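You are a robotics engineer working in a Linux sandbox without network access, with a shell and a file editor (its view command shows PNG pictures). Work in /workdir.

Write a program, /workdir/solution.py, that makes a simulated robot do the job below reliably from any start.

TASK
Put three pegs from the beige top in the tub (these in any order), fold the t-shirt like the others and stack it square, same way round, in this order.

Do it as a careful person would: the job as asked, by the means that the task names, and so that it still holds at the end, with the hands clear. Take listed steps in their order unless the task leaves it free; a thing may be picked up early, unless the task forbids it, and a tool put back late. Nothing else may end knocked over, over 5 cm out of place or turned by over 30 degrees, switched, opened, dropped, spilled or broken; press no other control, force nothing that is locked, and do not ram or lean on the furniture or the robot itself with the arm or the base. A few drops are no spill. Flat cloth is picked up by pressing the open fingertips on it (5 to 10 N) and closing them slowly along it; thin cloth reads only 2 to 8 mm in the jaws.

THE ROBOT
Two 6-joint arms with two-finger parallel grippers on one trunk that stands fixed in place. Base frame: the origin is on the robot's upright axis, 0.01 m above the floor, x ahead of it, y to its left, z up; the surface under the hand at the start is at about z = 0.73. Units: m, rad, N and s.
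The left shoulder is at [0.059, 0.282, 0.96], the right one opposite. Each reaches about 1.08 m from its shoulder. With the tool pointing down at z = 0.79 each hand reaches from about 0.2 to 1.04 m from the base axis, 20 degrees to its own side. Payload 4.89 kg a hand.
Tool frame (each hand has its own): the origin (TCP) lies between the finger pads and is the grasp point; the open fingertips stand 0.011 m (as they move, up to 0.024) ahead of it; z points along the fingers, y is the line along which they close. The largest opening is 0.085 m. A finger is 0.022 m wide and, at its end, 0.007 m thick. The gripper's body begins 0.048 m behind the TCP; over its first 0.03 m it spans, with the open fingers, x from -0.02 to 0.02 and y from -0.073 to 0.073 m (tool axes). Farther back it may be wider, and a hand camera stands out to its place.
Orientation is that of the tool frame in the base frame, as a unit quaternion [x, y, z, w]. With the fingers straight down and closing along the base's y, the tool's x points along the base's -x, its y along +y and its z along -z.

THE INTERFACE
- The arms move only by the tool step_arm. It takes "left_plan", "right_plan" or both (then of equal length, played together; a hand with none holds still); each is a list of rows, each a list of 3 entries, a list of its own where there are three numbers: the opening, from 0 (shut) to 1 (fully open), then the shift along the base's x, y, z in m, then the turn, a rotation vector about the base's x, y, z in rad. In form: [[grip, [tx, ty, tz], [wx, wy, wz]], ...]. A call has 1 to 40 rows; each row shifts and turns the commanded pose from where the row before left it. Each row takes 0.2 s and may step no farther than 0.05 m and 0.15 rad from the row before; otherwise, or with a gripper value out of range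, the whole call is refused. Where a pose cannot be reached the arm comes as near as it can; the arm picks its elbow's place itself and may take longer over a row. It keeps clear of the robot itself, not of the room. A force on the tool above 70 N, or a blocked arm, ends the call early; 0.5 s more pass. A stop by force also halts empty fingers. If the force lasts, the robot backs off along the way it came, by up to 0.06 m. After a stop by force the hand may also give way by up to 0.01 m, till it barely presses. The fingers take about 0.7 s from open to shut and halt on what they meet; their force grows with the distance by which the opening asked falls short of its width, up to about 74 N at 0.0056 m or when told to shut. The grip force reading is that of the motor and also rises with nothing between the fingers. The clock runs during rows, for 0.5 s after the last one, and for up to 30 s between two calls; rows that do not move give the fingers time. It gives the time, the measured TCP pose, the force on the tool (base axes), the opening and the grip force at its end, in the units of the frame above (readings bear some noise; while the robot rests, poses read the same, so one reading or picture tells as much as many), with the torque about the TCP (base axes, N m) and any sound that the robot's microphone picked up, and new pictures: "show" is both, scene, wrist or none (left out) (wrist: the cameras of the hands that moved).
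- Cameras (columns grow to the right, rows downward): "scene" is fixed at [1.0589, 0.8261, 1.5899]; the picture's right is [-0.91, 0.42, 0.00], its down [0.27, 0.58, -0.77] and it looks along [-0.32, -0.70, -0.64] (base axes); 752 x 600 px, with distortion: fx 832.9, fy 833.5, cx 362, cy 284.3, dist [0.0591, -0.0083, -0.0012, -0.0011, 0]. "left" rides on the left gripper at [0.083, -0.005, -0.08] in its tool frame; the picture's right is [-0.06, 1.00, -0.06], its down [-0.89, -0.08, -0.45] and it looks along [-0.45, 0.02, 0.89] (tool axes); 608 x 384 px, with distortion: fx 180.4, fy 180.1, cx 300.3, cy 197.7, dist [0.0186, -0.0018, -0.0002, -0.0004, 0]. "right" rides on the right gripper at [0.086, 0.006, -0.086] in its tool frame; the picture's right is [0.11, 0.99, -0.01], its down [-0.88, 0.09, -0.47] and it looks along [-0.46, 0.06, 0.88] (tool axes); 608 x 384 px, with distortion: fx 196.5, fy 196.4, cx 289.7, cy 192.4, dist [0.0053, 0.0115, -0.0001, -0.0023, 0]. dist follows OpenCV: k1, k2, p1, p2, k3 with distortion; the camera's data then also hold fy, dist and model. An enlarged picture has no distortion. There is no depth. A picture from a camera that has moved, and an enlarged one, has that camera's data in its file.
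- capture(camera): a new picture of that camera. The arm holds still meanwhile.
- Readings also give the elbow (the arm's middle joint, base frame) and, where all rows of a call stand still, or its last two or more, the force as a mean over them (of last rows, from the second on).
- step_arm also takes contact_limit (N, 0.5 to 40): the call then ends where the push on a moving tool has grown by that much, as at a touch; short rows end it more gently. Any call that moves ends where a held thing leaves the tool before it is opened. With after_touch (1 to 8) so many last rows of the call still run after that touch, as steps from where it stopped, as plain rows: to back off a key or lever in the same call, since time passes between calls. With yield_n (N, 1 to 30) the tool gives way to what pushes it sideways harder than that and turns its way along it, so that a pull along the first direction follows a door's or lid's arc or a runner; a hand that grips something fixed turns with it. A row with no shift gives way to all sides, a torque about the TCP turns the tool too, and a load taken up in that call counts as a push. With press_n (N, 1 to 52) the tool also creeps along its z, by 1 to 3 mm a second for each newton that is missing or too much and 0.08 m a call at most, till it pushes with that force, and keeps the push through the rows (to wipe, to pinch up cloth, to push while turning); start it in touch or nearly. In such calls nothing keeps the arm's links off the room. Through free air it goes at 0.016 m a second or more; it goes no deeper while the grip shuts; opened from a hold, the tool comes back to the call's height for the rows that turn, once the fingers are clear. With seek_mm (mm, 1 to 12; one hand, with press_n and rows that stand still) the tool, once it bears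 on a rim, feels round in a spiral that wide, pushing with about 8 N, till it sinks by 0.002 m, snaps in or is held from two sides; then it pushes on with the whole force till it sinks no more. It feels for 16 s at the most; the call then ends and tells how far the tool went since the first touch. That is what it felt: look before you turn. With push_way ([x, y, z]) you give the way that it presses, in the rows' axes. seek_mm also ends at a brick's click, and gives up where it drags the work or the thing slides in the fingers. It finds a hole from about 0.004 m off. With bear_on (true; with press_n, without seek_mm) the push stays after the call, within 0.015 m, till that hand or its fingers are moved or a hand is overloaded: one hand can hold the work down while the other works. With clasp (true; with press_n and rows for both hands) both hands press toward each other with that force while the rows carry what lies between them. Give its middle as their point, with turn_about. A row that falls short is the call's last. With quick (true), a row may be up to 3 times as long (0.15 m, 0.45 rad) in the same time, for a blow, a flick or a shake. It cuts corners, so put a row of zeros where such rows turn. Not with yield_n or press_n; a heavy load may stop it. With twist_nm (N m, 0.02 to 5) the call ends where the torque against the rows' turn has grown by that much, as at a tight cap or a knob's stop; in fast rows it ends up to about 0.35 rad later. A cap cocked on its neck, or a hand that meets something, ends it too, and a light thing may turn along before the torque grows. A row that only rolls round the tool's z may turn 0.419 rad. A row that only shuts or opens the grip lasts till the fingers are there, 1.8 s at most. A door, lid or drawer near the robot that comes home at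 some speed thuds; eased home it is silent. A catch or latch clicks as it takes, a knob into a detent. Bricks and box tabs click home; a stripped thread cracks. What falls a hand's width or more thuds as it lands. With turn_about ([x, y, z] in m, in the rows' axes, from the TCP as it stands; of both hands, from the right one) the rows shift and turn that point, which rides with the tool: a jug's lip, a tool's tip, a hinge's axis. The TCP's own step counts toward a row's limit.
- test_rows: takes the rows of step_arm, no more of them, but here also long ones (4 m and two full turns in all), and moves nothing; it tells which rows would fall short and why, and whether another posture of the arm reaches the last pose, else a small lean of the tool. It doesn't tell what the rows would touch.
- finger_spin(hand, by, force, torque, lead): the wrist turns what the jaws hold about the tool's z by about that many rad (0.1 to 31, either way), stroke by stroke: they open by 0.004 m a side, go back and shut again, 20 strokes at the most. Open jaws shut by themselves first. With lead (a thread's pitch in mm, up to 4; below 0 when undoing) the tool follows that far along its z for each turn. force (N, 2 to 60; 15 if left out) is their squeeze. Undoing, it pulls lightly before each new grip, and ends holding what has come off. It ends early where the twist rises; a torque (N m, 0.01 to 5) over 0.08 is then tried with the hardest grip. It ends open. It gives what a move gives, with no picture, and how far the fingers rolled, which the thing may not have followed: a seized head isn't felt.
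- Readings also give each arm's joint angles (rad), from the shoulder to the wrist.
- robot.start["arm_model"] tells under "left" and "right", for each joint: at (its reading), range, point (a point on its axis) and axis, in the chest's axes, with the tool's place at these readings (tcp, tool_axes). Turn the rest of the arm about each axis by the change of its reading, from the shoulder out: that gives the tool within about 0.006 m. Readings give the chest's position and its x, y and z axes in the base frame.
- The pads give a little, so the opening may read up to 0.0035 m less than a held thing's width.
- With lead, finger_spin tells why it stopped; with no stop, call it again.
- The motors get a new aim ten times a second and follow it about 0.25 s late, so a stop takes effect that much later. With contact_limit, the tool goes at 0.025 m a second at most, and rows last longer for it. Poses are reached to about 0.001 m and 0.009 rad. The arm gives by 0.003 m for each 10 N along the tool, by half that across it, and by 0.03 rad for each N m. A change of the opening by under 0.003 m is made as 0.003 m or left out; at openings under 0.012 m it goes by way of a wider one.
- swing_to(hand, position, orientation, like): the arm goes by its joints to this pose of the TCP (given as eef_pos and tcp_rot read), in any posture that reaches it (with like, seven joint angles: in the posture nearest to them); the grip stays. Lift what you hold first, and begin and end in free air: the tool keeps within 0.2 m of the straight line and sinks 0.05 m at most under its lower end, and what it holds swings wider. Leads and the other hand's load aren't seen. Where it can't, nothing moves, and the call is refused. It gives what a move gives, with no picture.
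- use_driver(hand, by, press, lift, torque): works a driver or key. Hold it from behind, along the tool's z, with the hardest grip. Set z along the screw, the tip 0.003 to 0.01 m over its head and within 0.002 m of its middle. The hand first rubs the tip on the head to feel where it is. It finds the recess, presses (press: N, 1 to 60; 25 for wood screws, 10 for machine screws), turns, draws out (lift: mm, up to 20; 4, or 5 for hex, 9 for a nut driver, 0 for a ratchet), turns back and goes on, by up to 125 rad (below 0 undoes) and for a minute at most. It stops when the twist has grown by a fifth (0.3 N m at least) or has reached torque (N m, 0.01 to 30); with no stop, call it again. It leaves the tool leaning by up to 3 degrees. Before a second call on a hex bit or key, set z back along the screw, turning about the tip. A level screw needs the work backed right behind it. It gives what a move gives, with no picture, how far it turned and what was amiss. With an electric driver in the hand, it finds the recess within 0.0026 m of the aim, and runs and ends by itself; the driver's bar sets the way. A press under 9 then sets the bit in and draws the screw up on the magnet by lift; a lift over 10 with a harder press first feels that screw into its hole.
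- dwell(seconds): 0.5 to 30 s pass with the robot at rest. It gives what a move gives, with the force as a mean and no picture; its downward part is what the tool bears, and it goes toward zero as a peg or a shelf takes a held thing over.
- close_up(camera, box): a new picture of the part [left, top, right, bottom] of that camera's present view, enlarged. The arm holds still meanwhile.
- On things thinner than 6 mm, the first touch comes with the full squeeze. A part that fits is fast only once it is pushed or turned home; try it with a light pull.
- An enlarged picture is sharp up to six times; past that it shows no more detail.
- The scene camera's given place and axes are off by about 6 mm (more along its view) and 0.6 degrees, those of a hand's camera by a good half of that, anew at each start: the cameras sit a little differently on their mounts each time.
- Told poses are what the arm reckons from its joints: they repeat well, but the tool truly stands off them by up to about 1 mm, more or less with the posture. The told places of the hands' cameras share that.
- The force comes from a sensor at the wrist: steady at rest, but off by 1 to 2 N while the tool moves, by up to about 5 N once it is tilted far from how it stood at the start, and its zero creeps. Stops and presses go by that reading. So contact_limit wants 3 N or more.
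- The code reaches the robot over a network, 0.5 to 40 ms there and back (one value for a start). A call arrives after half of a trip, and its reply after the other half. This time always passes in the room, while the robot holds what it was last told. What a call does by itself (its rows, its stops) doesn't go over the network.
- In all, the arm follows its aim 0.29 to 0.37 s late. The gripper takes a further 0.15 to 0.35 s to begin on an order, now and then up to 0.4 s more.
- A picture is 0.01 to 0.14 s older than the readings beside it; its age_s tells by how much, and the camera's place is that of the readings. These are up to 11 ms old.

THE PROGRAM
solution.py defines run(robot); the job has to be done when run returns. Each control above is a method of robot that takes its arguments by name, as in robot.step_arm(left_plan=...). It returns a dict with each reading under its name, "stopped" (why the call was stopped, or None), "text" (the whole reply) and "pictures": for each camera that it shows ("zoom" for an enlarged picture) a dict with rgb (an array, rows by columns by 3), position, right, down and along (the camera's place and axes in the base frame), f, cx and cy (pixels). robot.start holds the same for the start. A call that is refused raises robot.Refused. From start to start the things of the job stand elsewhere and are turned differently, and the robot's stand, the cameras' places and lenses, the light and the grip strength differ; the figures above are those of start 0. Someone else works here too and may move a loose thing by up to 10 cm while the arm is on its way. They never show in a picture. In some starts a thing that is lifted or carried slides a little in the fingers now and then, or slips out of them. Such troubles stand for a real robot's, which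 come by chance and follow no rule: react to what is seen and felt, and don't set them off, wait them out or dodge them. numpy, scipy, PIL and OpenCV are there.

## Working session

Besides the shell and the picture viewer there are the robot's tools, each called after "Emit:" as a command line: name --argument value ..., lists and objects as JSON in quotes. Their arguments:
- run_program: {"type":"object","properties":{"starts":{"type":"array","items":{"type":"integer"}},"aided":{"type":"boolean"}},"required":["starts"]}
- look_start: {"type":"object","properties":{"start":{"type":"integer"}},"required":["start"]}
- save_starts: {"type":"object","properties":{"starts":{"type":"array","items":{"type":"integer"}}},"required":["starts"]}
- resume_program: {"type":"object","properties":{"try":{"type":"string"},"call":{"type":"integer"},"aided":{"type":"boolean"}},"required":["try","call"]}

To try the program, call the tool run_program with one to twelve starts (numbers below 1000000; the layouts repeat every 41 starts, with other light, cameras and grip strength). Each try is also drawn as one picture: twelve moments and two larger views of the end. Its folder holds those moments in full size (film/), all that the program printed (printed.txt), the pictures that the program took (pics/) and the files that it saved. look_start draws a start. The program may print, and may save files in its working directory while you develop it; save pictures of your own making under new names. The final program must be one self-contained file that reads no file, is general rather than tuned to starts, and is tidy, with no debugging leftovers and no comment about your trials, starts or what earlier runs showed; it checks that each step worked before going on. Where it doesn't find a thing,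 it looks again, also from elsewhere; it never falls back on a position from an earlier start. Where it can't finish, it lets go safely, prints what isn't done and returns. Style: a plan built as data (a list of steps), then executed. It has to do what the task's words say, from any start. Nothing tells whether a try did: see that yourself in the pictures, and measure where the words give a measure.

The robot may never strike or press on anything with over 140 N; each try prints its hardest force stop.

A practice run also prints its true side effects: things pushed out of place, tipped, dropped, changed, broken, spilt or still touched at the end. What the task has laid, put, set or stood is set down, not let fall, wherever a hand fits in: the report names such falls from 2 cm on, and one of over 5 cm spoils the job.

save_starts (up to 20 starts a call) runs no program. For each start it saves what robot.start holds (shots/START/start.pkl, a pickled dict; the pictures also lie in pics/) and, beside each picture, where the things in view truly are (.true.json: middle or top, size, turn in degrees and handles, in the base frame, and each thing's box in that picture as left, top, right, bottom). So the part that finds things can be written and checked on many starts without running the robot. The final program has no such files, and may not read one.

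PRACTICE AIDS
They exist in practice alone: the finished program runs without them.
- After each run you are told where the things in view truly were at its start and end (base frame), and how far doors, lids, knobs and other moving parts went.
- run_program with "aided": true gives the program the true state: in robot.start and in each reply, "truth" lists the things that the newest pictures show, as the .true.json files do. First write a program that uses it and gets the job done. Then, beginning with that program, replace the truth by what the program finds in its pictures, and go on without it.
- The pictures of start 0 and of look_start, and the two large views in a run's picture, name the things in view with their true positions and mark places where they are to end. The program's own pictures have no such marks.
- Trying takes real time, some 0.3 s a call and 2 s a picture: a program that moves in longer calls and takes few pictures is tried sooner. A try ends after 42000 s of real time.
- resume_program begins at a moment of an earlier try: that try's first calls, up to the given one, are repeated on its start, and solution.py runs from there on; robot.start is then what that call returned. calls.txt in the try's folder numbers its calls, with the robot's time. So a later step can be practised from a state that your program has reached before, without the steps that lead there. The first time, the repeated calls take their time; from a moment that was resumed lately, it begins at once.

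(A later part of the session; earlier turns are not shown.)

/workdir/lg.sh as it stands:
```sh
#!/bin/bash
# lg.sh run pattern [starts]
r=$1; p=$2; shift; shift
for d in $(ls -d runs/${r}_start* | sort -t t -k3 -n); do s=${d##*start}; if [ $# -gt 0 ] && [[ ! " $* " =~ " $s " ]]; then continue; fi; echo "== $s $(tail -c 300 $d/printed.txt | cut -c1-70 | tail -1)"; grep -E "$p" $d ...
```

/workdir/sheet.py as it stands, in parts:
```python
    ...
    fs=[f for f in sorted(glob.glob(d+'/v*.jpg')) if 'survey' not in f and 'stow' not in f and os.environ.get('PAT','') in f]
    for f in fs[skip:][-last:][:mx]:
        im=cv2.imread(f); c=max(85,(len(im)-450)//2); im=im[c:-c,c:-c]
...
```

Emit:
run_program --starts '[9,13,7,12,4,19,2,14,15,8]' --aided true

```text
start 9: the program ran to its end; ended at 481 s after 228 calls; force stops 0; side effects: none; picture: runs/012_start9/film.png
truly, at the start (base frame, m): peg middle [0.735, 0.289, 0.755], turned -66.0 degrees; shirt tub top [0.86, 0.262, 0.754], turned -94.0 degrees; peg middle [0.773, 0.134, 0.755], turned -79.0 degrees; peg middle [0.698, 0.13, 0.755], turned -56.0 degrees; striped t-shirt middle [0.873, -0.031, 0.753], its own corners (two of the hem, then the upper outer ends) [[0.662, 0.054, 0.752], [0.84, -0.087, 0.769], [1.0, -0.218, 0.751], [0.908, 0.189, 0.753]], the middle of its top edge [1.025, 0.0, 0.751], 97% lying open; tub middle [0.86, 0.262, 0.765], turned -94.0 degrees
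truly, at the end (base frame, m): peg middle [0.86, 0.259, 0.759], turned -94.0 degrees; shirt tub top [0.86, 0.262, 0.754], turned -94.0 degrees; peg middle [0.838, 0.259, 0.759], turned -95.0 degrees; peg middle [0.881, 0.26, 0.759], turned -95.0 degrees; striped t-shirt middle [0.849, -0.363, 0.805], its own corners (two of the hem, then the upper outer ends) [[0.874, -0.31, 0.798], [0.907, -0.348, 0.804], [0.925, -0.362, 0.807], [0.874, -0.307, 0.804]], the middle of its top edge [0.899, -0.294, 0.792], 27% lying open

start 13: the program ran to its end; ended at 334 s after 171 calls; force stops 0; side effects: none; picture: runs/012_start13/film.png
truly, at the start (base frame, m): peg middle [0.743, 0.136, 0.742], turned -85.0 degrees; shirt tub top [0.875, 0.042, 0.741], turned -90.0 degrees; peg middle [0.761, -0.017, 0.742], turned -129.0 degrees; peg middle [0.786, 0.084, 0.742], turned -75.0 degrees; striped t-shirt middle [0.818, -0.247, 0.741], its own corners (two of the hem, then the upper outer ends) [[0.645, -0.099, 0.739], [0.632, -0.368, 0.741], [0.899, -0.454, 0.74], [0.893, -0.163, 0.758]], the middle of its top edge [0.978, -0.248, 0.739], 98% lying open; folded blue t-shirt middle [0.707, -0.494, 0.767]
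truly, at the end (base frame, m): peg middle [0.876, 0.041, 0.746], turned -90.0 degrees; shirt tub top [0.875, 0.042, 0.741], turned -90.0 degrees; peg middle [0.854, 0.04, 0.746], turned -90.0 degrees; peg middle [0.895, 0.043, 0.746], turned -90.0 degrees; striped t-shirt middle [0.696, -0.499, 0.791], its own corners (two of the hem, then the upper outer ends) [[0.766, -0.43, 0.785], [0.756, -0.513, 0.788], [0.753, -0.49, 0.784], [0.706, -0.552, 0.79]], the middle of its top edge [0.789, -0.511, 0.779], 29% lying open; folded blue t-shirt middle [0.707, -0.494, 0.766]

start 7: the program ran to its end; ended at 338 s after 171 calls; force stops 0; side effects: none; picture: runs/012_start7/film.png
truly, at the start (base frame, m): peg middle [0.665, -0.095, 0.738], turned -92.0 degrees; shirt tub top [0.874, -0.064, 0.738], turned -97.0 degrees; peg middle [0.731, -0.144, 0.738], turned -146.0 degrees; peg middle [0.774, -0.004, 0.738], turned -115.0 degrees; striped t-shirt middle [0.79, -0.341, 0.736], its own corners (two of the hem, then the upper outer ends) [[0.632, -0.178, 0.736], [0.588, -0.444, 0.738], [0.842, -0.562, 0.737], [0.911, -0.149, 0.737]], the middle of its top edge [0.949, -0.368, 0.735], 100% lying open; folded blue t-shirt middle [0.71, -0.661, 0.763]; folded green t-shirt middle [0.715, -0.668, 0.743]
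truly, at the end (base frame, m): peg middle [0.876, -0.062, 0.742], turned -97.0 degrees; shirt tub top [0.874, -0.064, 0.738], turned -97.0 degrees; peg middle [0.896, -0.064, 0.742], turned -98.0 degrees; peg middle [0.854, -0.057, 0.742], turned -97.0 degrees; striped t-shirt middle [0.698, -0.658, 0.786], its own corners (two of the hem, then the upper outer ends) [[0.736, -0.643, 0.789], [0.751, -0.696, 0.788], [0.724, -0.721, 0.785], [0.739, -0.625, 0.791]], the middle of its top edge [0.789, -0.671, 0.786], 27% lying open

start 12: the program ran to its end; ended at 378 s after 175 calls; force stops 0; side effects: none; picture: runs/012_start12/film.png
truly, at the start (base frame, m): peg middle [0.766, 0.044, 0.743], turned -117.0 degrees; shirt tub top [0.885, 0.097, 0.742], turned -99.0 degrees; peg middle [0.7, 0.09, 0.743], turned -59.0 degrees; peg middle [0.784, 0.133, 0.743], turned -73.0 degrees; striped t-shirt middle [0.836, -0.2, 0.74], its own corners (two of the hem, then the upper outer ends) [[0.653, -0.065, 0.74], [0.654, -0.335, 0.743], [0.924, -0.409, 0.741], [0.923, 0.009, 0.741]], the middle of its top edge [0.997, -0.2, 0.74], 100% lying open; folded blue t-shirt middle [0.813, -0.547, 0.767]; folded green t-shirt middle [0.819, -0.552, 0.747]; tub middle [0.885, 0.097, 0.753], turned -99.0 degrees
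truly, at the end (base frame, m): peg middle [0.913, 0.096, 0.747], turned -99.0 degrees; shirt tub top [0.885, 0.097, 0.742], turned -99.0 degrees; peg middle [0.891, 0.096, 0.747], turned -100.0 degrees; peg middle [0.866, 0.101, 0.747], turned -99.0 degrees; striped t-shirt middle [0.798, -0.545, 0.792], its own corners (two of the hem, then the upper outer ends) [[0.851, -0.495, 0.784], [0.842, -0.586, 0.795], [0.841, -0.522, 0.792], [0.83, -0.579, 0.808]], the middle of its top edge [0.886, -0.52, 0.779], 29% lying open

start 4: the program ran to its end; ended at 326 s after 167 calls; force stops 0; side effects: none; picture: runs/012_start4/film.png
truly, at the start (base frame, m): peg middle [0.778, -0.106, 0.741], turned -124.0 degrees; shirt tub top [0.91, -0.012, 0.74], turned -104.0 degrees; peg middle [0.726, -0.025, 0.741], turned -90.0 degrees; peg middle [0.803, 0.015, 0.741], turned -74.0 degrees; striped t-shirt middle [0.829, -0.284, 0.741], its own corners (two of the hem, then the upper outer ends) [[0.661, -0.148, 0.738], [0.645, -0.417, 0.741], [0.941, -0.431, 0.737], [0.937, -0.096, 0.739]], the middle of its top edge [0.927, -0.251, 0.747], 90% lying open; folded blue t-shirt middle [0.683, -0.616, 0.765]; folded green t-shirt middle [0.691, -0.618, 0.745]
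truly, at the end (base frame, m): peg middle [0.912, -0.006, 0.745], turned -107.0 degrees; shirt tub top [0.91, -0.012, 0.74], turned -104.0 degrees; peg middle [0.892, -0.002, 0.745], turned -104.0 degrees; peg middle [0.934, -0.011, 0.745], turned -103.0 degrees; striped t-shirt middle [0.669, -0.629, 0.791], its own corners (two of the hem, then the upper outer ends) [[0.696, -0.577, 0.791], [0.708, -0.621, 0.782], [0.709, -0.605, 0.777], [0.716, -0.653, 0.798]], the middle of its top edge [0.745, -0.58, 0.777], 28% lying open; folded blue t-shirt middle [0.683, -0.616, 0.764]; folded green t-shirt middle [0.691, -0.618, 0.745]

start 19: the program ran to its end; ended at 315 s after 156 calls; force stops 0; side effects: none; picture: runs/012_start19/film.png
truly, at the start (base frame, m): peg middle [0.704, 0.102, 0.739], turned -94.0 degrees; shirt tub top [0.892, 0.085, 0.737], turned -111.0 degrees; peg middle [0.755, 0.018, 0.739], turned -101.0 degrees; peg middle [0.783, 0.165, 0.739], turned -97.0 degrees; striped t-shirt middle [0.838, -0.217, 0.736], its own corners (two of the hem, then the upper outer ends) [[0.658, -0.079, 0.736], [0.653, -0.348, 0.738], [0.922, -0.427, 0.737], [0.929, -0.009, 0.737]], the middle of its top edge [0.998, -0.219, 0.735], 100% lying open; tub middle [0.892, 0.085, 0.748], turned -111.0 degrees
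truly, at the end (base frame, m): peg middle [0.917, 0.079, 0.742], turned -112.0 degrees; shirt tub top [0.895, 0.084, 0.737], turned -111.0 degrees; peg middle [0.896, 0.084, 0.742], turned -112.0 degrees; peg middle [0.875, 0.094, 0.742], turned -111.0 degrees; striped t-shirt middle [0.792, -0.575, 0.787], its own corners (two of the hem, then the upper outer ends) [[0.854, -0.555, 0.779], [0.851, -0.591, 0.784], [0.84, -0.54, 0.786], [0.815, -0.632, 0.791]], the middle of its top edge [0.886, -0.572, 0.775], 28% lying open
Stopped: an arm met something in its way. Not done: make sure that it lies square.

start 2: the program ran to its end; ended at 349 s after 195 calls; force stops 0; side effects: none; picture: runs/012_start2/film.png
truly, at the start (base frame, m): peg middle [0.736, 0.295, 0.745], turned -74.0 degrees; shirt tub top [0.849, 0.237, 0.744], turned -73.0 degrees; peg middle [0.755, 0.113, 0.745], turned -112.0 degrees; peg middle [0.692, 0.267, 0.745], turned -59.0 degrees; striped t-shirt middle [0.856, -0.065, 0.742], its own corners (two of the hem, then the upper outer ends) [[0.652, 0.033, 0.742], [0.703, -0.231, 0.745], [0.982, -0.253, 0.743], [0.902, 0.157, 0.743]], the middle of its top edge [1.014, -0.034, 0.742], 100% lying open; folded blue t-shirt middle [0.807, -0.353, 0.769]; tub middle [0.849, 0.237, 0.756], turned -73.0 degrees; folded green t-shirt middle [0.813, -0.359, 0.75]
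truly, at the end (base frame, m): peg middle [0.826, 0.229, 0.749], turned -73.0 degrees; shirt tub top [0.849, 0.237, 0.744], turned -73.0 degrees; peg middle [0.874, 0.24, 0.749], turned -73.0 degrees; peg middle [0.85, 0.235, 0.749], turned -73.0 degrees; striped t-shirt middle [0.815, -0.344, 0.796], its own corners (two of the hem, then the upper outer ends) [[0.881, -0.322, 0.79], [0.816, -0.341, 0.787], [0.827, -0.34, 0.779], [0.851, -0.326, 0.789]], the middle of its top edge [0.89, -0.336, 0.795], 23% lying open; folded blue t-shirt middle [0.805, -0.352, 0.768]

start 14: the program ran to its end; ended at 289 s after 152 calls; force stops 0; side effects: none; picture: runs/012_start14/film.png
truly, at the start (base frame, m): peg middle [0.746, 0.271, 0.744], turned -87.0 degrees; shirt tub top [0.857, 0.244, 0.743], turned -67.0 degrees; peg middle [0.664, 0.209, 0.744], turned -84.0 degrees; peg middle [0.75, 0.185, 0.744], turned -122.0 degrees; striped t-shirt middle [0.865, -0.064, 0.742], its own corners (two of the hem, then the upper outer ends) [[0.666, 0.045, 0.741], [0.709, -0.221, 0.742], [0.99, -0.247, 0.741], [0.891, 0.014, 0.763]], the middle of its top edge [1.022, -0.029, 0.74], 97% lying open; tub middle [0.857, 0.244, 0.754], turned -67.0 degrees
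truly, at the end (base frame, m): peg middle [0.858, 0.243, 0.747], turned -67.0 degrees; shirt tub top [0.857, 0.245, 0.743], turned -67.0 degrees; peg middle [0.839, 0.236, 0.747], turned -67.0 degrees; peg middle [0.877, 0.254, 0.747], turned -67.0 degrees; striped t-shirt middle [0.878, -0.413, 0.793], its own corners (two of the hem, then the upper outer ends) [[0.923, -0.324, 0.785], [0.936, -0.4, 0.788], [0.93, -0.391, 0.784], [0.912, -0.454, 0.798]], the middle of its top edge [0.964, -0.382, 0.783], 29% lying open

start 15: the program ran to its end; ended at 327 s after 163 calls; force stops 0; side effects: none; picture: runs/012_start15/film.png
truly, at the start (base frame, m): peg middle [0.676, 0.074, 0.74], turned -80.0 degrees; shirt tub top [0.874, 0.161, 0.74], turned -72.0 degrees; peg middle [0.761, 0.203, 0.74], turned -92.0 degrees; peg middle [0.735, 0.033, 0.74], turned -111.0 degrees; striped t-shirt middle [0.846, -0.144, 0.739], its own corners (two of the hem, then the upper outer ends) [[0.659, -0.019, 0.737], [0.682, -0.287, 0.74], [0.959, -0.336, 0.738], [0.83, -0.074, 0.749]], the middle of its top edge [1.009, -0.121, 0.737], 95% lying open; tub middle [0.874, 0.161, 0.75], turned -72.0 degrees; folded blue t-shirt middle [0.867, -0.493, 0.765]; folded green t-shirt middle [0.874, -0.489, 0.745]
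truly, at the end (base frame, m): peg middle [0.851, 0.152, 0.744], turned -72.0 degrees; shirt tub top [0.874, 0.161, 0.74], turned -72.0 degrees; peg middle [0.895, 0.168, 0.744], turned -72.0 degrees; peg middle [0.873, 0.162, 0.744], turned -73.0 degrees; striped t-shirt middle [0.86, -0.508, 0.789], its own corners (two of the hem, then the upper outer ends) [[0.853, -0.429, 0.783], [0.906, -0.472, 0.787], [0.868, -0.454, 0.782], [0.918, -0.512, 0.793]], the middle of its top edge [0.9, -0.425, 0.777], 28% lying open

start 8: the program ran to its end; ended at 422 s after 209 calls; force stops 0; side effects: none; picture: runs/012_start8/film.png
truly, at the start (base frame, m): peg middle [0.672, 0.221, 0.755], turned -74.0 degrees; shirt tub top [0.817, 0.378, 0.754], turned -71.0 degrees; peg middle [0.714, 0.409, 0.755], turned -82.0 degrees; peg middle [0.744, 0.278, 0.755], turned -116.0 degrees; striped t-shirt middle [0.88, 0.078, 0.753], its own corners (two of the hem, then the upper outer ends) [[0.667, 0.154, 0.751], [0.749, -0.103, 0.754], [1.03, -0.089, 0.752], [0.866, 0.228, 0.779]], the middle of its top edge [1.031, 0.133, 0.751], 100% lying open; tub middle [0.817, 0.378, 0.766], turned -71.0 degrees
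truly, at the end (base frame, m): peg middle [0.843, 0.382, 0.759], turned -71.0 degrees; shirt tub top [0.819, 0.378, 0.754], turned -71.0 degrees; peg middle [0.825, 0.377, 0.759], turned -71.0 degrees; peg middle [0.801, 0.369, 0.759], turned -71.0 degrees; striped t-shirt middle [0.875, -0.281, 0.803], its own corners (two of the hem, then the upper outer ends) [[0.89, -0.229, 0.812], [0.887, -0.247, 0.798], [0.928, -0.252, 0.797], [0.919, -0.279, 0.813]], the middle of its top edge [0.911, -0.204, 0.79], 26% lying open; folded blue t-shirt middle [0.881, -0.27, 0.778]; folded green t-shirt middle [0.888, -0.267, 0.759]
Stopped: an arm met something in its way. Not done: stack the shirt on the pile; make sure that it lies square.
The hands could not be taken clear: an arm met something in its way.
```

```bash
cd /workdir && rm -f pics/m0.png; sed -i "s/    for f in fs\[skip:\]/    fs=[f for i,f in enumerate(fs) if not (os.environ.get('NOSTACK') and '_stack.' in f and 'check' not in f)]\n    for f in fs[skip:]/" sheet.py; NOSTACK=1 SKIP=2 LAST=13 python3 sheet.py 012 0.36 && W=200 ./lg.sh 012 "^(result|choice|dragged)|stopped|blocked" | tr '\n' ';' | sed 's/==/\n/g'
```

```text
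(1640, 2091, 3)

 2 ;choice ((0.0), 0.42, 0.44) 0.0349;result [0.165 0.137] [-11.  12.  -9.  17.] 0.11 pile [0.171 0.153];
 4 ;dragged 0.0037;choice ((0.0), 0.12, 1.15) 0.0378;result [0.186 0.143] [17.  6.  3. -5.] 0.04 pile [0.166 0.15 ];
 7 ;dragged 0.0018;dragged -0.0003;choice ((0.0), 0.12, 1.5) 0.0350;result [0.182 0.145] [14.  4.  3. -0.] 0.06 pile [0.169 0.152];
 8 The hands could not be taken clear: an arm met something in its way.;dragged 0.0131;dragged 0.0022;dragged 0.0392;choice ((-0.15), 0.12, 1.15) 0.0370;[208] stack | r [0.82, -0.3709, 0.8699] g0.0503 0.1 stopped in row 9 (right hand): the arm was blocked; the commanded pose is now the measured one;[209] stand_clear | r [0.82, -0.3705, 0.8839] g0.0503 0.0 stopped in row 3 (right hand): the arm was blocked; the commanded pose is now the measured one;
 9 ;dragged 0.0717;dragged 0.0721;choice ((-0.3), 0.12, 0.44) 0.0383;result [0.181 0.145] [ 5.  9. -6.  9.] 0.07 pile [0.169 0.153];
 12 ;dragged 5.5805e-05;dragged 0.0006;choice ((-0.3), 0.12, 1.15) 0.0381;result [0.178 0.155] [11.  4.  2. 10.] 0.07 pile [0.169 0.152];
 13 ;dragged 0.0015;dragged 0.0009;choice ((-0.15), 0.12, 0.44) 0.0411;result [0.189 0.154] [10. 14.  9.  6.] 0.06 pile [0.17  0.152];
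 14 ;choice ((0.0), 0.12, 0.44) 0.0411;result [0.184 0.153] [12.  6.  6.  6.] 0.03 pile [0.169 0.153];
 15 ;choice ((-0.15), 0.12, 1.5) 0.0385;result [0.183 0.151] [11. -2.  6.  1.] -0.05 pile [0.17  0.154];
 19 Stopped: an arm met something in its way. Not done: make sure that it ;choice ((-0.4499), 0.12, 0.44) 0.0420;[155] check_stack/find/look | r [0.8041, -0.6435, 0.994] g0.0499 0.1 stopped in row 6 (right hand): the arm was blocked; the commanded pose is now the measured one;
```

View /workdir/pics/m0.png

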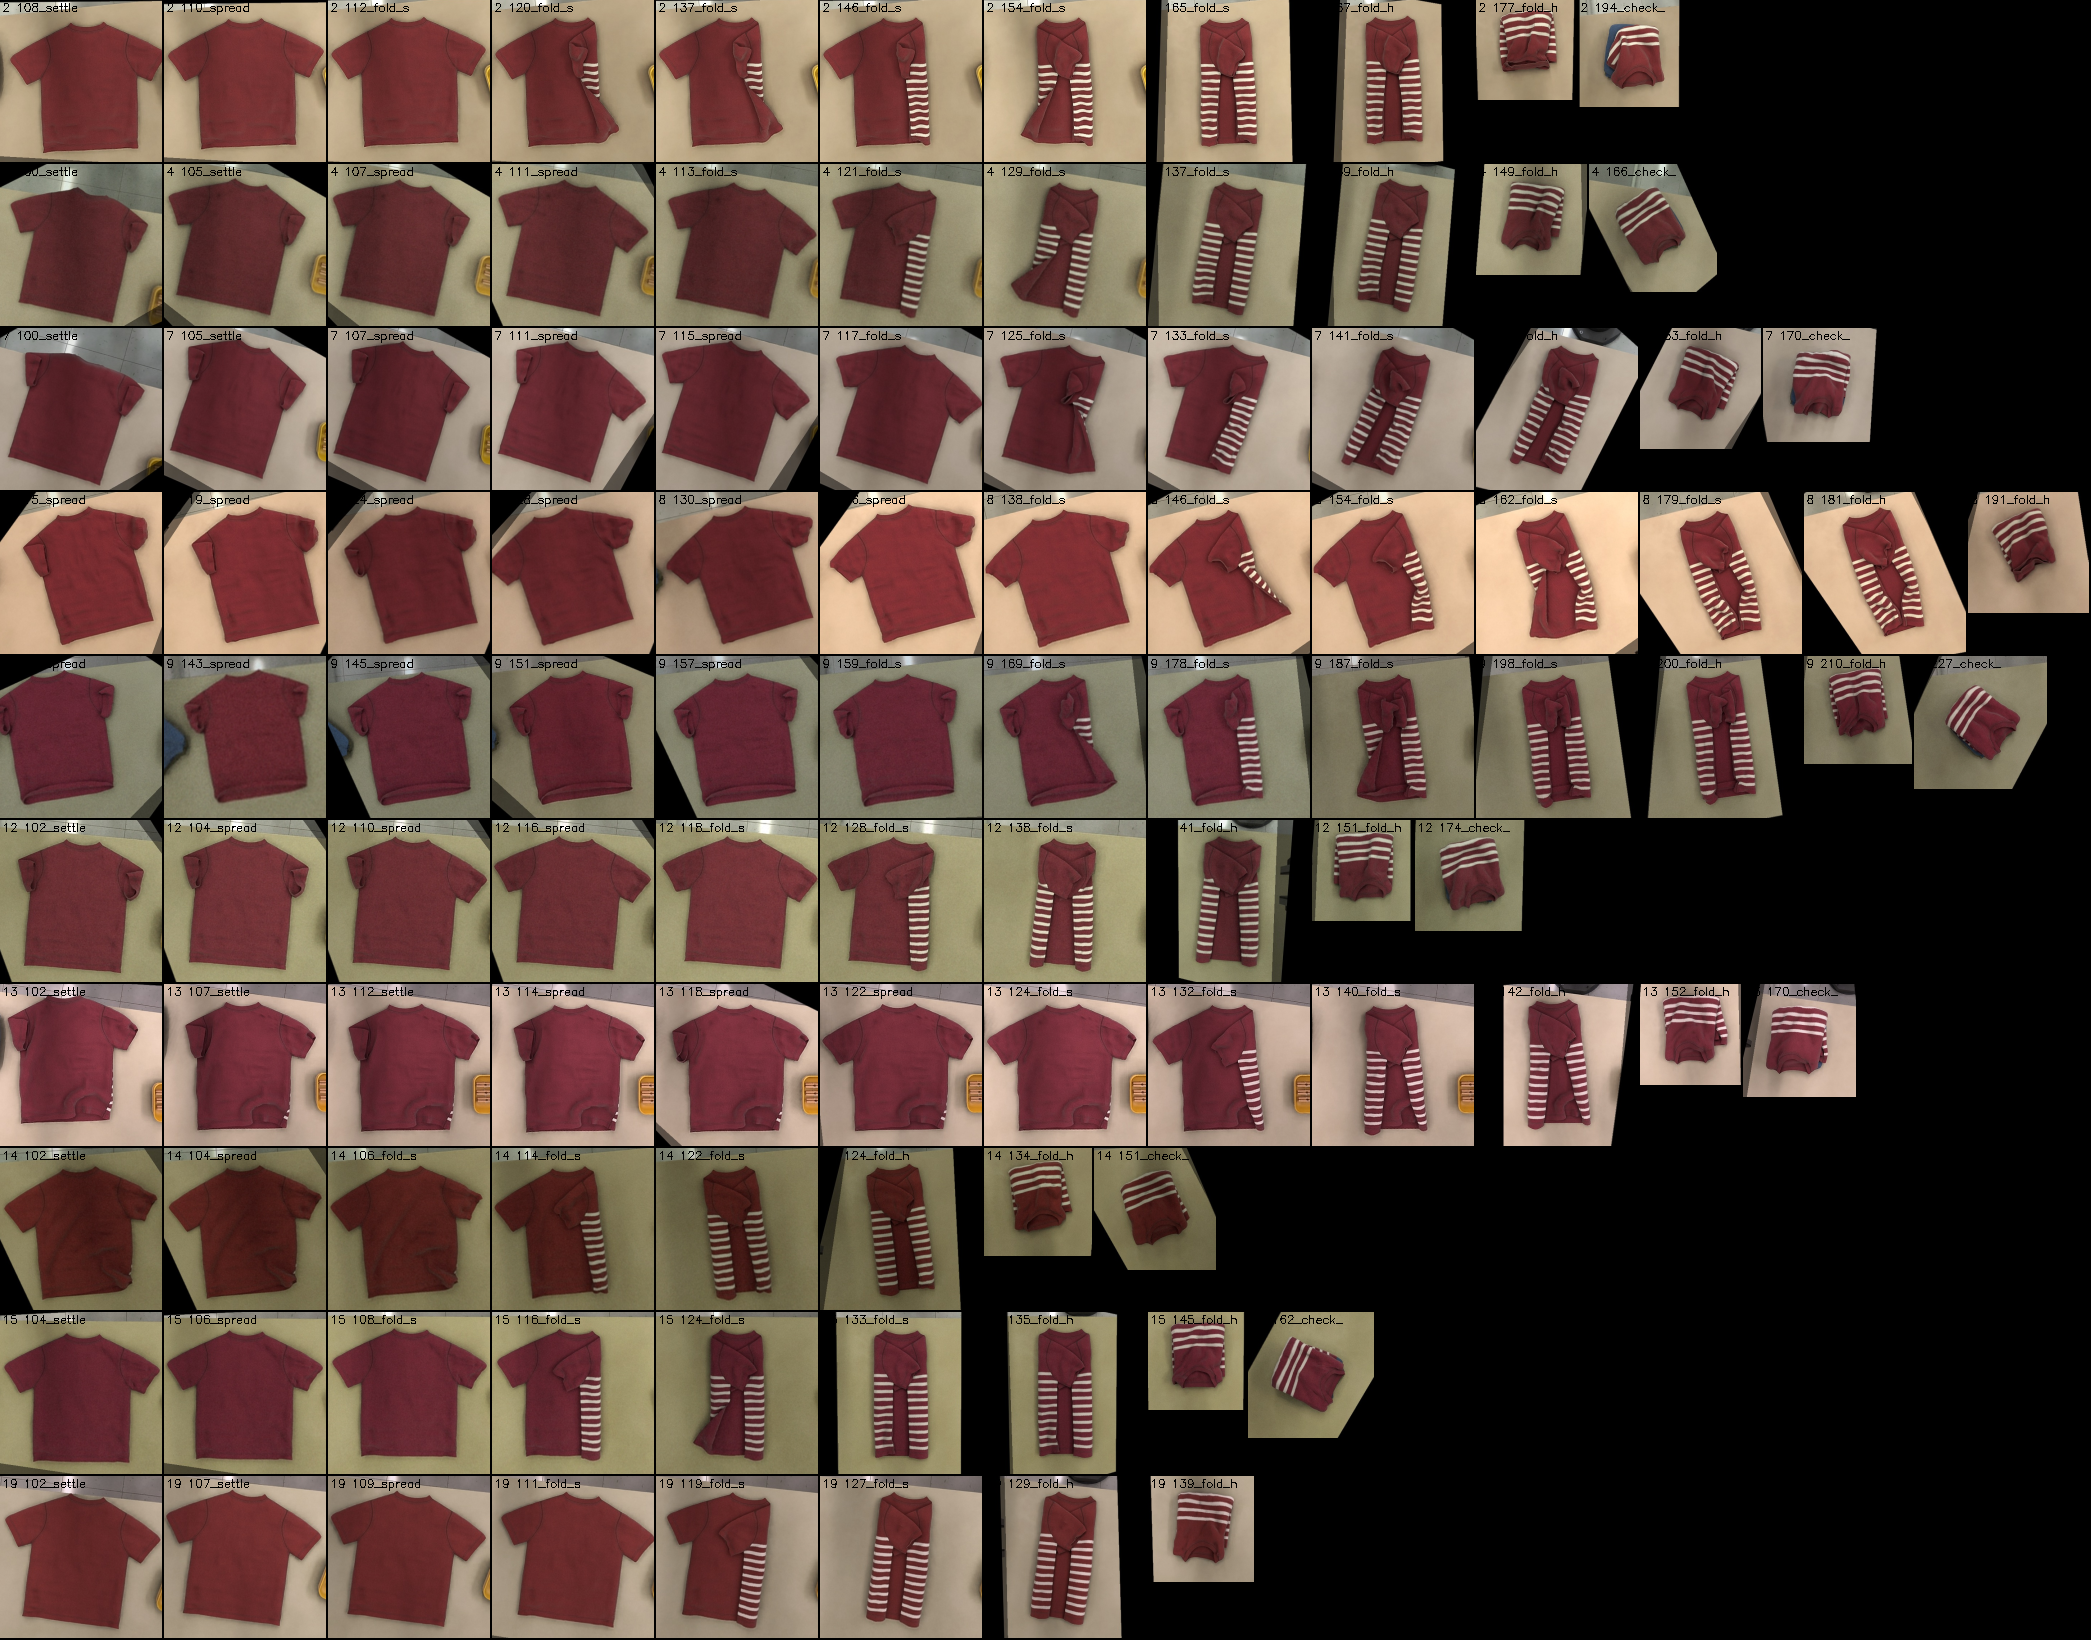

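```bash
cd /workdir && wc -l src/*.py && cat src/a_geom.py src/c_arms.py
```

```text
  150 src/a_geom.py
  337 src/b_see.py
  164 src/c_arms.py
  596 src/d_job.py
 1247 total
"""Pegs into the tub, then the t-shirt folded like those on the pile and stacked on it.

The shirt lies face up, so it is first turned over by drawing it across the table's near
edge.  Its sides are folded onto its back, its hem is folded up to the collar, and the
packet is taken by its fold and laid on the pile, which brings the front to the top again.

A pose is [x, y, z, yaw, lean_x, lean_y]: the place of the shut fingertips, the hand's turn
about the vertical, and the way (length: the angle) that the fingers point off straight down.
"""
from collections import namedtuple
from itertools import combinations, product

import cv2
import numpy as np
from scipy import ndimage, optimize
from scipy.spatial.transform import Rotation

HANDS = ("left", "right")
SIDE = {"left": 1, "right": -1}
OTHER = {"left": "right", "right": "left"}
OPEN = 0.085        # widest gap of the jaws
FINGER = 0.022      # width of a finger
TIP = 0.023         # nearly shut fingertips stand this far ahead of the TCP
ROW_TIME, ROW_TURN, MOST_ROWS = 0.2, 0.145, 40
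UPPER_ARM = 0.425
STRETCH = 0.803     # most that is asked of upper arm and forearm together
DOWN = Rotation.from_quat([0, 1, 0, 0])


class Trouble(Exception):
    """A step cannot be finished."""


# ---------------------------------------------------------------- geometry

def heading(angle):
    return np.array([np.cos(angle), np.sin(angle)])


def bearing(vector):
    return float(np.arctan2(vector[1], vector[0]))


def length(vector):
    return float(np.linalg.norm(vector))


def nearest_turn(angle, to, period=np.pi):
    """The angle, shifted by whole periods to lie nearest to another."""
    return to + (angle - to + period / 2) % period - period / 2


class Frame:
    """Axes on the table: u ahead, v to the left of it."""

    def __init__(self, origin, yaw):
        self.origin, self.yaw = np.array(origin[:2], float), float(yaw)
        self.u, self.v = heading(yaw), heading(yaw + np.pi / 2)

    def at(self, u, v):
        return self.origin + np.multiply.outer(u, self.u) + np.multiply.outer(v, self.v)

    def world(self, points):
        points = np.asarray(points)
        return self.at(points[..., 0], points[..., 1])

    def local(self, points):
        return (np.asarray(points) - self.origin) @ np.array([self.u, self.v]).T

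    def moved(self, u, v=0.0, turn=0.0):
        return Frame(self.at(u, v), self.yaw + turn)

    def box(self, u0, u1, v0, v1):
        return self.world([(u0, v0), (u1, v0), (u1, v1), (u0, v1)])


class Box(namedtuple("Box", "frame length width")):
    """A rectangle about its frame's origin, its length along u."""

    def corners(self, margin=0.0):
        u, v = self.length / 2 + margin, self.width / 2 + margin
        return self.frame.box(-u, u, -v, v)

    def border(self):
        return np.linspace(self.corners(), np.roll(self.corners(), 1, 0), 12).reshape(-1, 2)


def make_pose(xy, z, yaw, lean=(0.0, 0.0)):
    return np.array([xy[0], xy[1], z, yaw, lean[0], lean[1]], float)


def shifted(pose, xy=(0.0, 0.0), z=0.0):
    return pose + [xy[0], xy[1], z, 0, 0, 0]


def attitude(pose):
    lean = Rotation.from_rotvec([pose[5], -pose[4], 0])
    return lean * Rotation.from_rotvec([0, 0, pose[3]]) * DOWN


def fingers_of(pose):
    return attitude(pose).apply([0, 0, 1])


def tcp_of(pose):
    return pose[:3] - TIP * fingers_of(pose)


def pose_of(tcp, rotation):
    fingers = rotation.apply([0, 0, 1])
    lean = heading(bearing(fingers)) * np.arctan2(length(fingers[:2]), -fingers[2])
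    upright = Rotation.from_rotvec([-lean[1], lean[0], 0]) * rotation
    tip = tcp + TIP * fingers
    return make_pose(tip, tip[2], bearing(upright.apply([-1, 0, 0])), lean)


def shoulder(hand):
    return np.array([0.06, SIDE[hand] * 0.42, 0.96])


def arm_shape(hand, tip, fingers):
    """The arm's pan, and how far out and up its forearm ends, for one or many fingertip places."""
    wrist = tip - (0.242 + TIP) * fingers - shoulder(hand)
    radius = np.maximum(np.hypot(wrist[..., 0], wrist[..., 1]), 0.14)
    pan = np.arctan2(wrist[..., 1], wrist[..., 0]) + SIDE[hand] * np.arcsin(0.133 / radius)
    link = np.cross(fingers, np.stack([-np.sin(pan), np.cos(pan), 0 * pan], -1))
    joint = wrist - 0.1 * link / np.linalg.norm(link, axis=-1, keepdims=True)
    return pan, joint[..., 0] * np.cos(pan) + joint[..., 1] * np.sin(pan), joint[..., 2]


def stretch(hand, tip, fingers):
    return np.hypot(*arm_shape(hand, tip, fingers)[1:])


def pose_stretch(hand, pose):
    return float(stretch(hand, pose[:3], fingers_of(pose)))


def reaches(hand, pose):
    return pose_stretch(hand, pose) <= STRETCH


def leaned(hand, pose, way=None, most=0.8, span=STRETCH):
    """The pose with the fingers leaning outward (or along way) as far as reach calls for."""
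    outward = heading(bearing(pose[:3] - shoulder(hand)))
    way = outward if way is None else way * np.sign(way @ outward)
    pose = pose.copy()
    while pose_stretch(hand, pose) > span and (length(pose[4:]) < most or pose[4:] @ way < 0):
        pose[4:] += 0.02 * way
    return pose


# ---------------------------------------------------------------- the arms

class Arms:
    """Moves the hands through poses and takes pictures with their cameras."""

    def __init__(self, robot):
        self.robot, self.reading = robot, robot.start
        self.asked_gap = {hand: min(self.gap(hand), OPEN) for hand in HANDS}
        self.mounts = {hand: Mount(self.raw_picture(hand), *self.tool(hand)) for hand in HANDS}
        self.fence = None       # the table's end by the wall; u points away from the wall

    def tool(self, hand):
        return (np.array(self.reading[hand + "_eef_pos"]),
                Rotation.from_quat(self.reading[hand + "_tcp_rot"]))

    def pose(self, hand):
        return pose_of(*self.tool(hand))

    def gap(self, hand):
        return self.reading[hand + "_finger_gap"]

    def raw_picture(self, hand):
        return self.robot.capture(camera=hand)["pictures"][hand]

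    def picture(self, hand, around=None, z=None):
        """What a hand's camera sees, enlarged round some points if they are given."""
        mount = self.mounts[hand]
        if around is None:
            return mount.corrected(self.raw_picture(hand))
        tcp, rotation = self.tool(hand)
        points = np.column_stack([around, np.full(len(around), z)])
        rays = (rotation.inv().apply(points - tcp) - mount.place) @ mount.axes.T
        pixels = mount.lens["f"] * rays[:, :2] / rays[:, 2:] + [mount.lens["cx"], mount.lens["cy"]]
        full = np.array([mount.columns, mount.rows])
        share = max(((np.ptp(pixels, axis=0) + 24) / full).max(), 0.25)
        if share > 0.85:
            return mount.corrected(self.raw_picture(hand))
        low = np.clip((pixels.min(0) + pixels.max(0) - share * full) / 2, 0, (1 - share) * full)
        box = [int(edge) for edge in (*low, *(low + share * full))]
        return mount.corrected(self.robot.close_up(camera=hand, box=box)["pictures"]["zoom"])

    def _play(self, rows, **options):
        """Plays rows; tells whether a touch that was asked for ended them."""
        self.reading = self.robot.step_arm(**{hand + "_plan": rows[hand] for hand in rows}, **options)
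        reason = self.reading["stopped"] or ""
        touched = "as was asked" in reason
        if reason and not touched and "left the tool" not in reason:
            raise Trouble("an arm met something in its way")
        return touched

    def _row(self, hand, shift=(0, 0, 0), turn=(0, 0, 0)):
        return [float(np.clip(self.asked_gap[hand] / OPEN, 0, 1)),
                [float(x) for x in shift], [float(x) for x in turn]]

    def _rows(self, hand, track):
        return [self._row(hand, tcp_of(b) - tcp_of(a), (attitude(b) * attitude(a).inv()).as_rotvec())
                for a, b in zip(track, track[1:])]

    def clear_of_wall(self, hand, tip, fingers):
        pan, out, _ = arm_shape(hand, tip, fingers)
        outermost = shoulder(hand)[:2] + (np.maximum(out, UPPER_ARM) * heading(pan)).T
        return self.fence is None or self.fence.local(outermost)[..., 0] > 0.035

    def can_follow(self, hand, poses):
        if not all(self.clear_of_wall(hand, pose[:3], fingers_of(pose)) for pose in poses):
            return False
        rows = self._rows(hand, [*np.linspace(self.pose(hand), poses[0], 6), *poses[1:]])
        return "fall short" not in self.robot.test_rows(**{hand + "_plan": rows})["text"]

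    def follow(self, paths, speed=0.22, gap=None, **options):
        """Takes the hands in step through their poses; tells whether a touch ended the move."""
        hands, goals = list(paths), np.array(list(zip(*paths.values())))
        if gap is not None:
            self.asked_gap.update({hand: gap for hand in hands})
        while len(goals):
            track, legs = [np.array([self.pose(hand) for hand in hands])], [0]
            for leg, goal in enumerate(goals):
                count = 1 + int(max(max(length(way[:3]) / (speed * ROW_TIME),
                                        (abs(way[3]) + length(way[4:])) / ROW_TURN) for way in goal - track[-1]))
                track.extend(np.linspace(track[-1], goal, count + 1)[1:])
                legs += [leg] * (count - 1) + [leg + 1]
            track = np.array(track[:MOST_ROWS + 1])
            rows = {hand: self._rows(hand, track[:, i]) for i, hand in enumerate(hands)}
            if self._play(rows, **options):
                return True
            off = np.linalg.norm(track[..., :3] - [self.pose(hand)[:3] for hand in hands], axis=-1).max(1)
            if self.reading["stopped"]:     # what was held is gone: the move goes on
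                goals = goals[legs[off.argmin()]:]
            elif off[-1] > 0.012:           # a pose is out of reach: on to the next one
                goals = goals[legs[max(off.argmin() - 1, 0)] + 1:]
            else:
                goals = goals[legs[len(track) - 1]:]
        return False

    def move(self, hand, *poses, **options):
        return self.follow({hand: poses}, **options)

    def set_jaws(self, hands, gap):
        self.asked_gap.update({hand: gap for hand in hands})
        self._play({hand: [self._row(hand)] for hand in hands})

    def press_and_shut(self, hands, force, toward=None):
        """Presses the open fingertips down and shuts them slowly along the cloth.

        With a way given, the finger on that side stays put and the other comes to it.
        """
        rows = {}
        for hand in hands:
            rows[hand] = [self._row(hand)] * 5
            gaps, step = np.linspace(self.asked_gap[hand], 0, int(self.asked_gap[hand] / 0.006) + 2, retstep=True)
            rub = 0.0012 * heading(self.pose(hand)[3])
            for index, gap in enumerate(gaps[1:]):
                self.asked_gap[hand] = gap
                shift = (-1) ** index * rub if toward is None else -step / 2 * toward
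                rows[hand].append(self._row(hand, (*shift, 0)))
            rows[hand] += [self._row(hand)] * 4
        self._play(rows, press_n=force, push_way=[0, 0, -1])

    def travel(self, hand, pose, clear_z, gap=None):
        """Takes one hand to a pose by a way no lower than clear_z, the other standing aside."""
        self.park(OTHER[hand], clear_z)
        return self._hop(hand, pose, clear_z, gap)

    def park(self, hand, clear_z):
        rest = make_pose((0.5, {"left": 0.46, "right": -0.4}[hand]), 1.06, -SIDE[hand] * 0.8)
        if length(self.pose(hand)[:3] - rest[:3]) > 0.02:
            self._hop(hand, rest, clear_z, None)

    def _hop(self, hand, pose, clear_z, gap):
        ends = (self.pose(hand), pose)
        raised = [leaned(hand, shifted(end, z=clear_z - end[2])) for end in ends if end[2] < clear_z - 0.005]
        return self.move(hand, *raised, pose, gap=gap)

    def viewpoint(self, points, z, hands=HANDS, above=None, yaws=None, lowest=0.2):
        """The hand and pose from which all points show, as nearly from above as can be."""
        above = np.mean(points, 0) if above is None else above
        targets = np.column_stack([points, np.full(len(points), z)])
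        best = (np.inf, None, None)
        for hand in hands:
            mount = self.mounts[hand]
            toward = Frame(above, bearing(above - shoulder(hand)[:2]))
            back, aside, height = (grid.ravel() for grid in np.meshgrid(
                np.arange(-0.03, 0.31, 0.03), [-0.05, 0, 0.05], np.arange(lowest, 0.58, 0.035)))
            eyes = np.column_stack([toward.at(-back, aside), z + height])
            price = 2 * np.hypot(back, aside) / height + height
            now = self.pose(hand)
            for yaw, out, over in product(np.radians(np.arange(-120, 121, 30)) if yaws is None else yaws,
                                          (-0.15, 0, 0.15, 0.3, 0.45), (-0.17, 0, 0.17)):
                lean = out * toward.u + over * toward.v
                tool = attitude(make_pose((0, 0), 0, yaw, lean)).as_matrix()
                tips = eyes + tool @ ([0, 0, TIP] - mount.place)
                hidden = ~mount.shows((targets - eyes[:, None]) @ tool @ mount.axes.T, 10)
                cost = (price + 3 * hidden.sum(1) + 0.2 * np.linalg.norm(tips - now[:3], axis=1)
                        + 0.03 * abs(yaw - now[3]) + 0.1 * length(lean))
                cost[~((stretch(hand, tips, tool[:, 2]) < STRETCH - 0.01) & (tips[:, 2] > z + 0.085)
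                       & self.clear_of_wall(hand, tips, tool[:, 2]))] = np.inf
                if cost.min() < best[0]:
                    tip = tips[cost.argmin()]
                    best = (cost.min(), hand, make_pose(tip, tip[2], yaw, lean))
        if best[1] is None:
            raise Trouble("no hand can get a view of the work")
        return best[1:]
```

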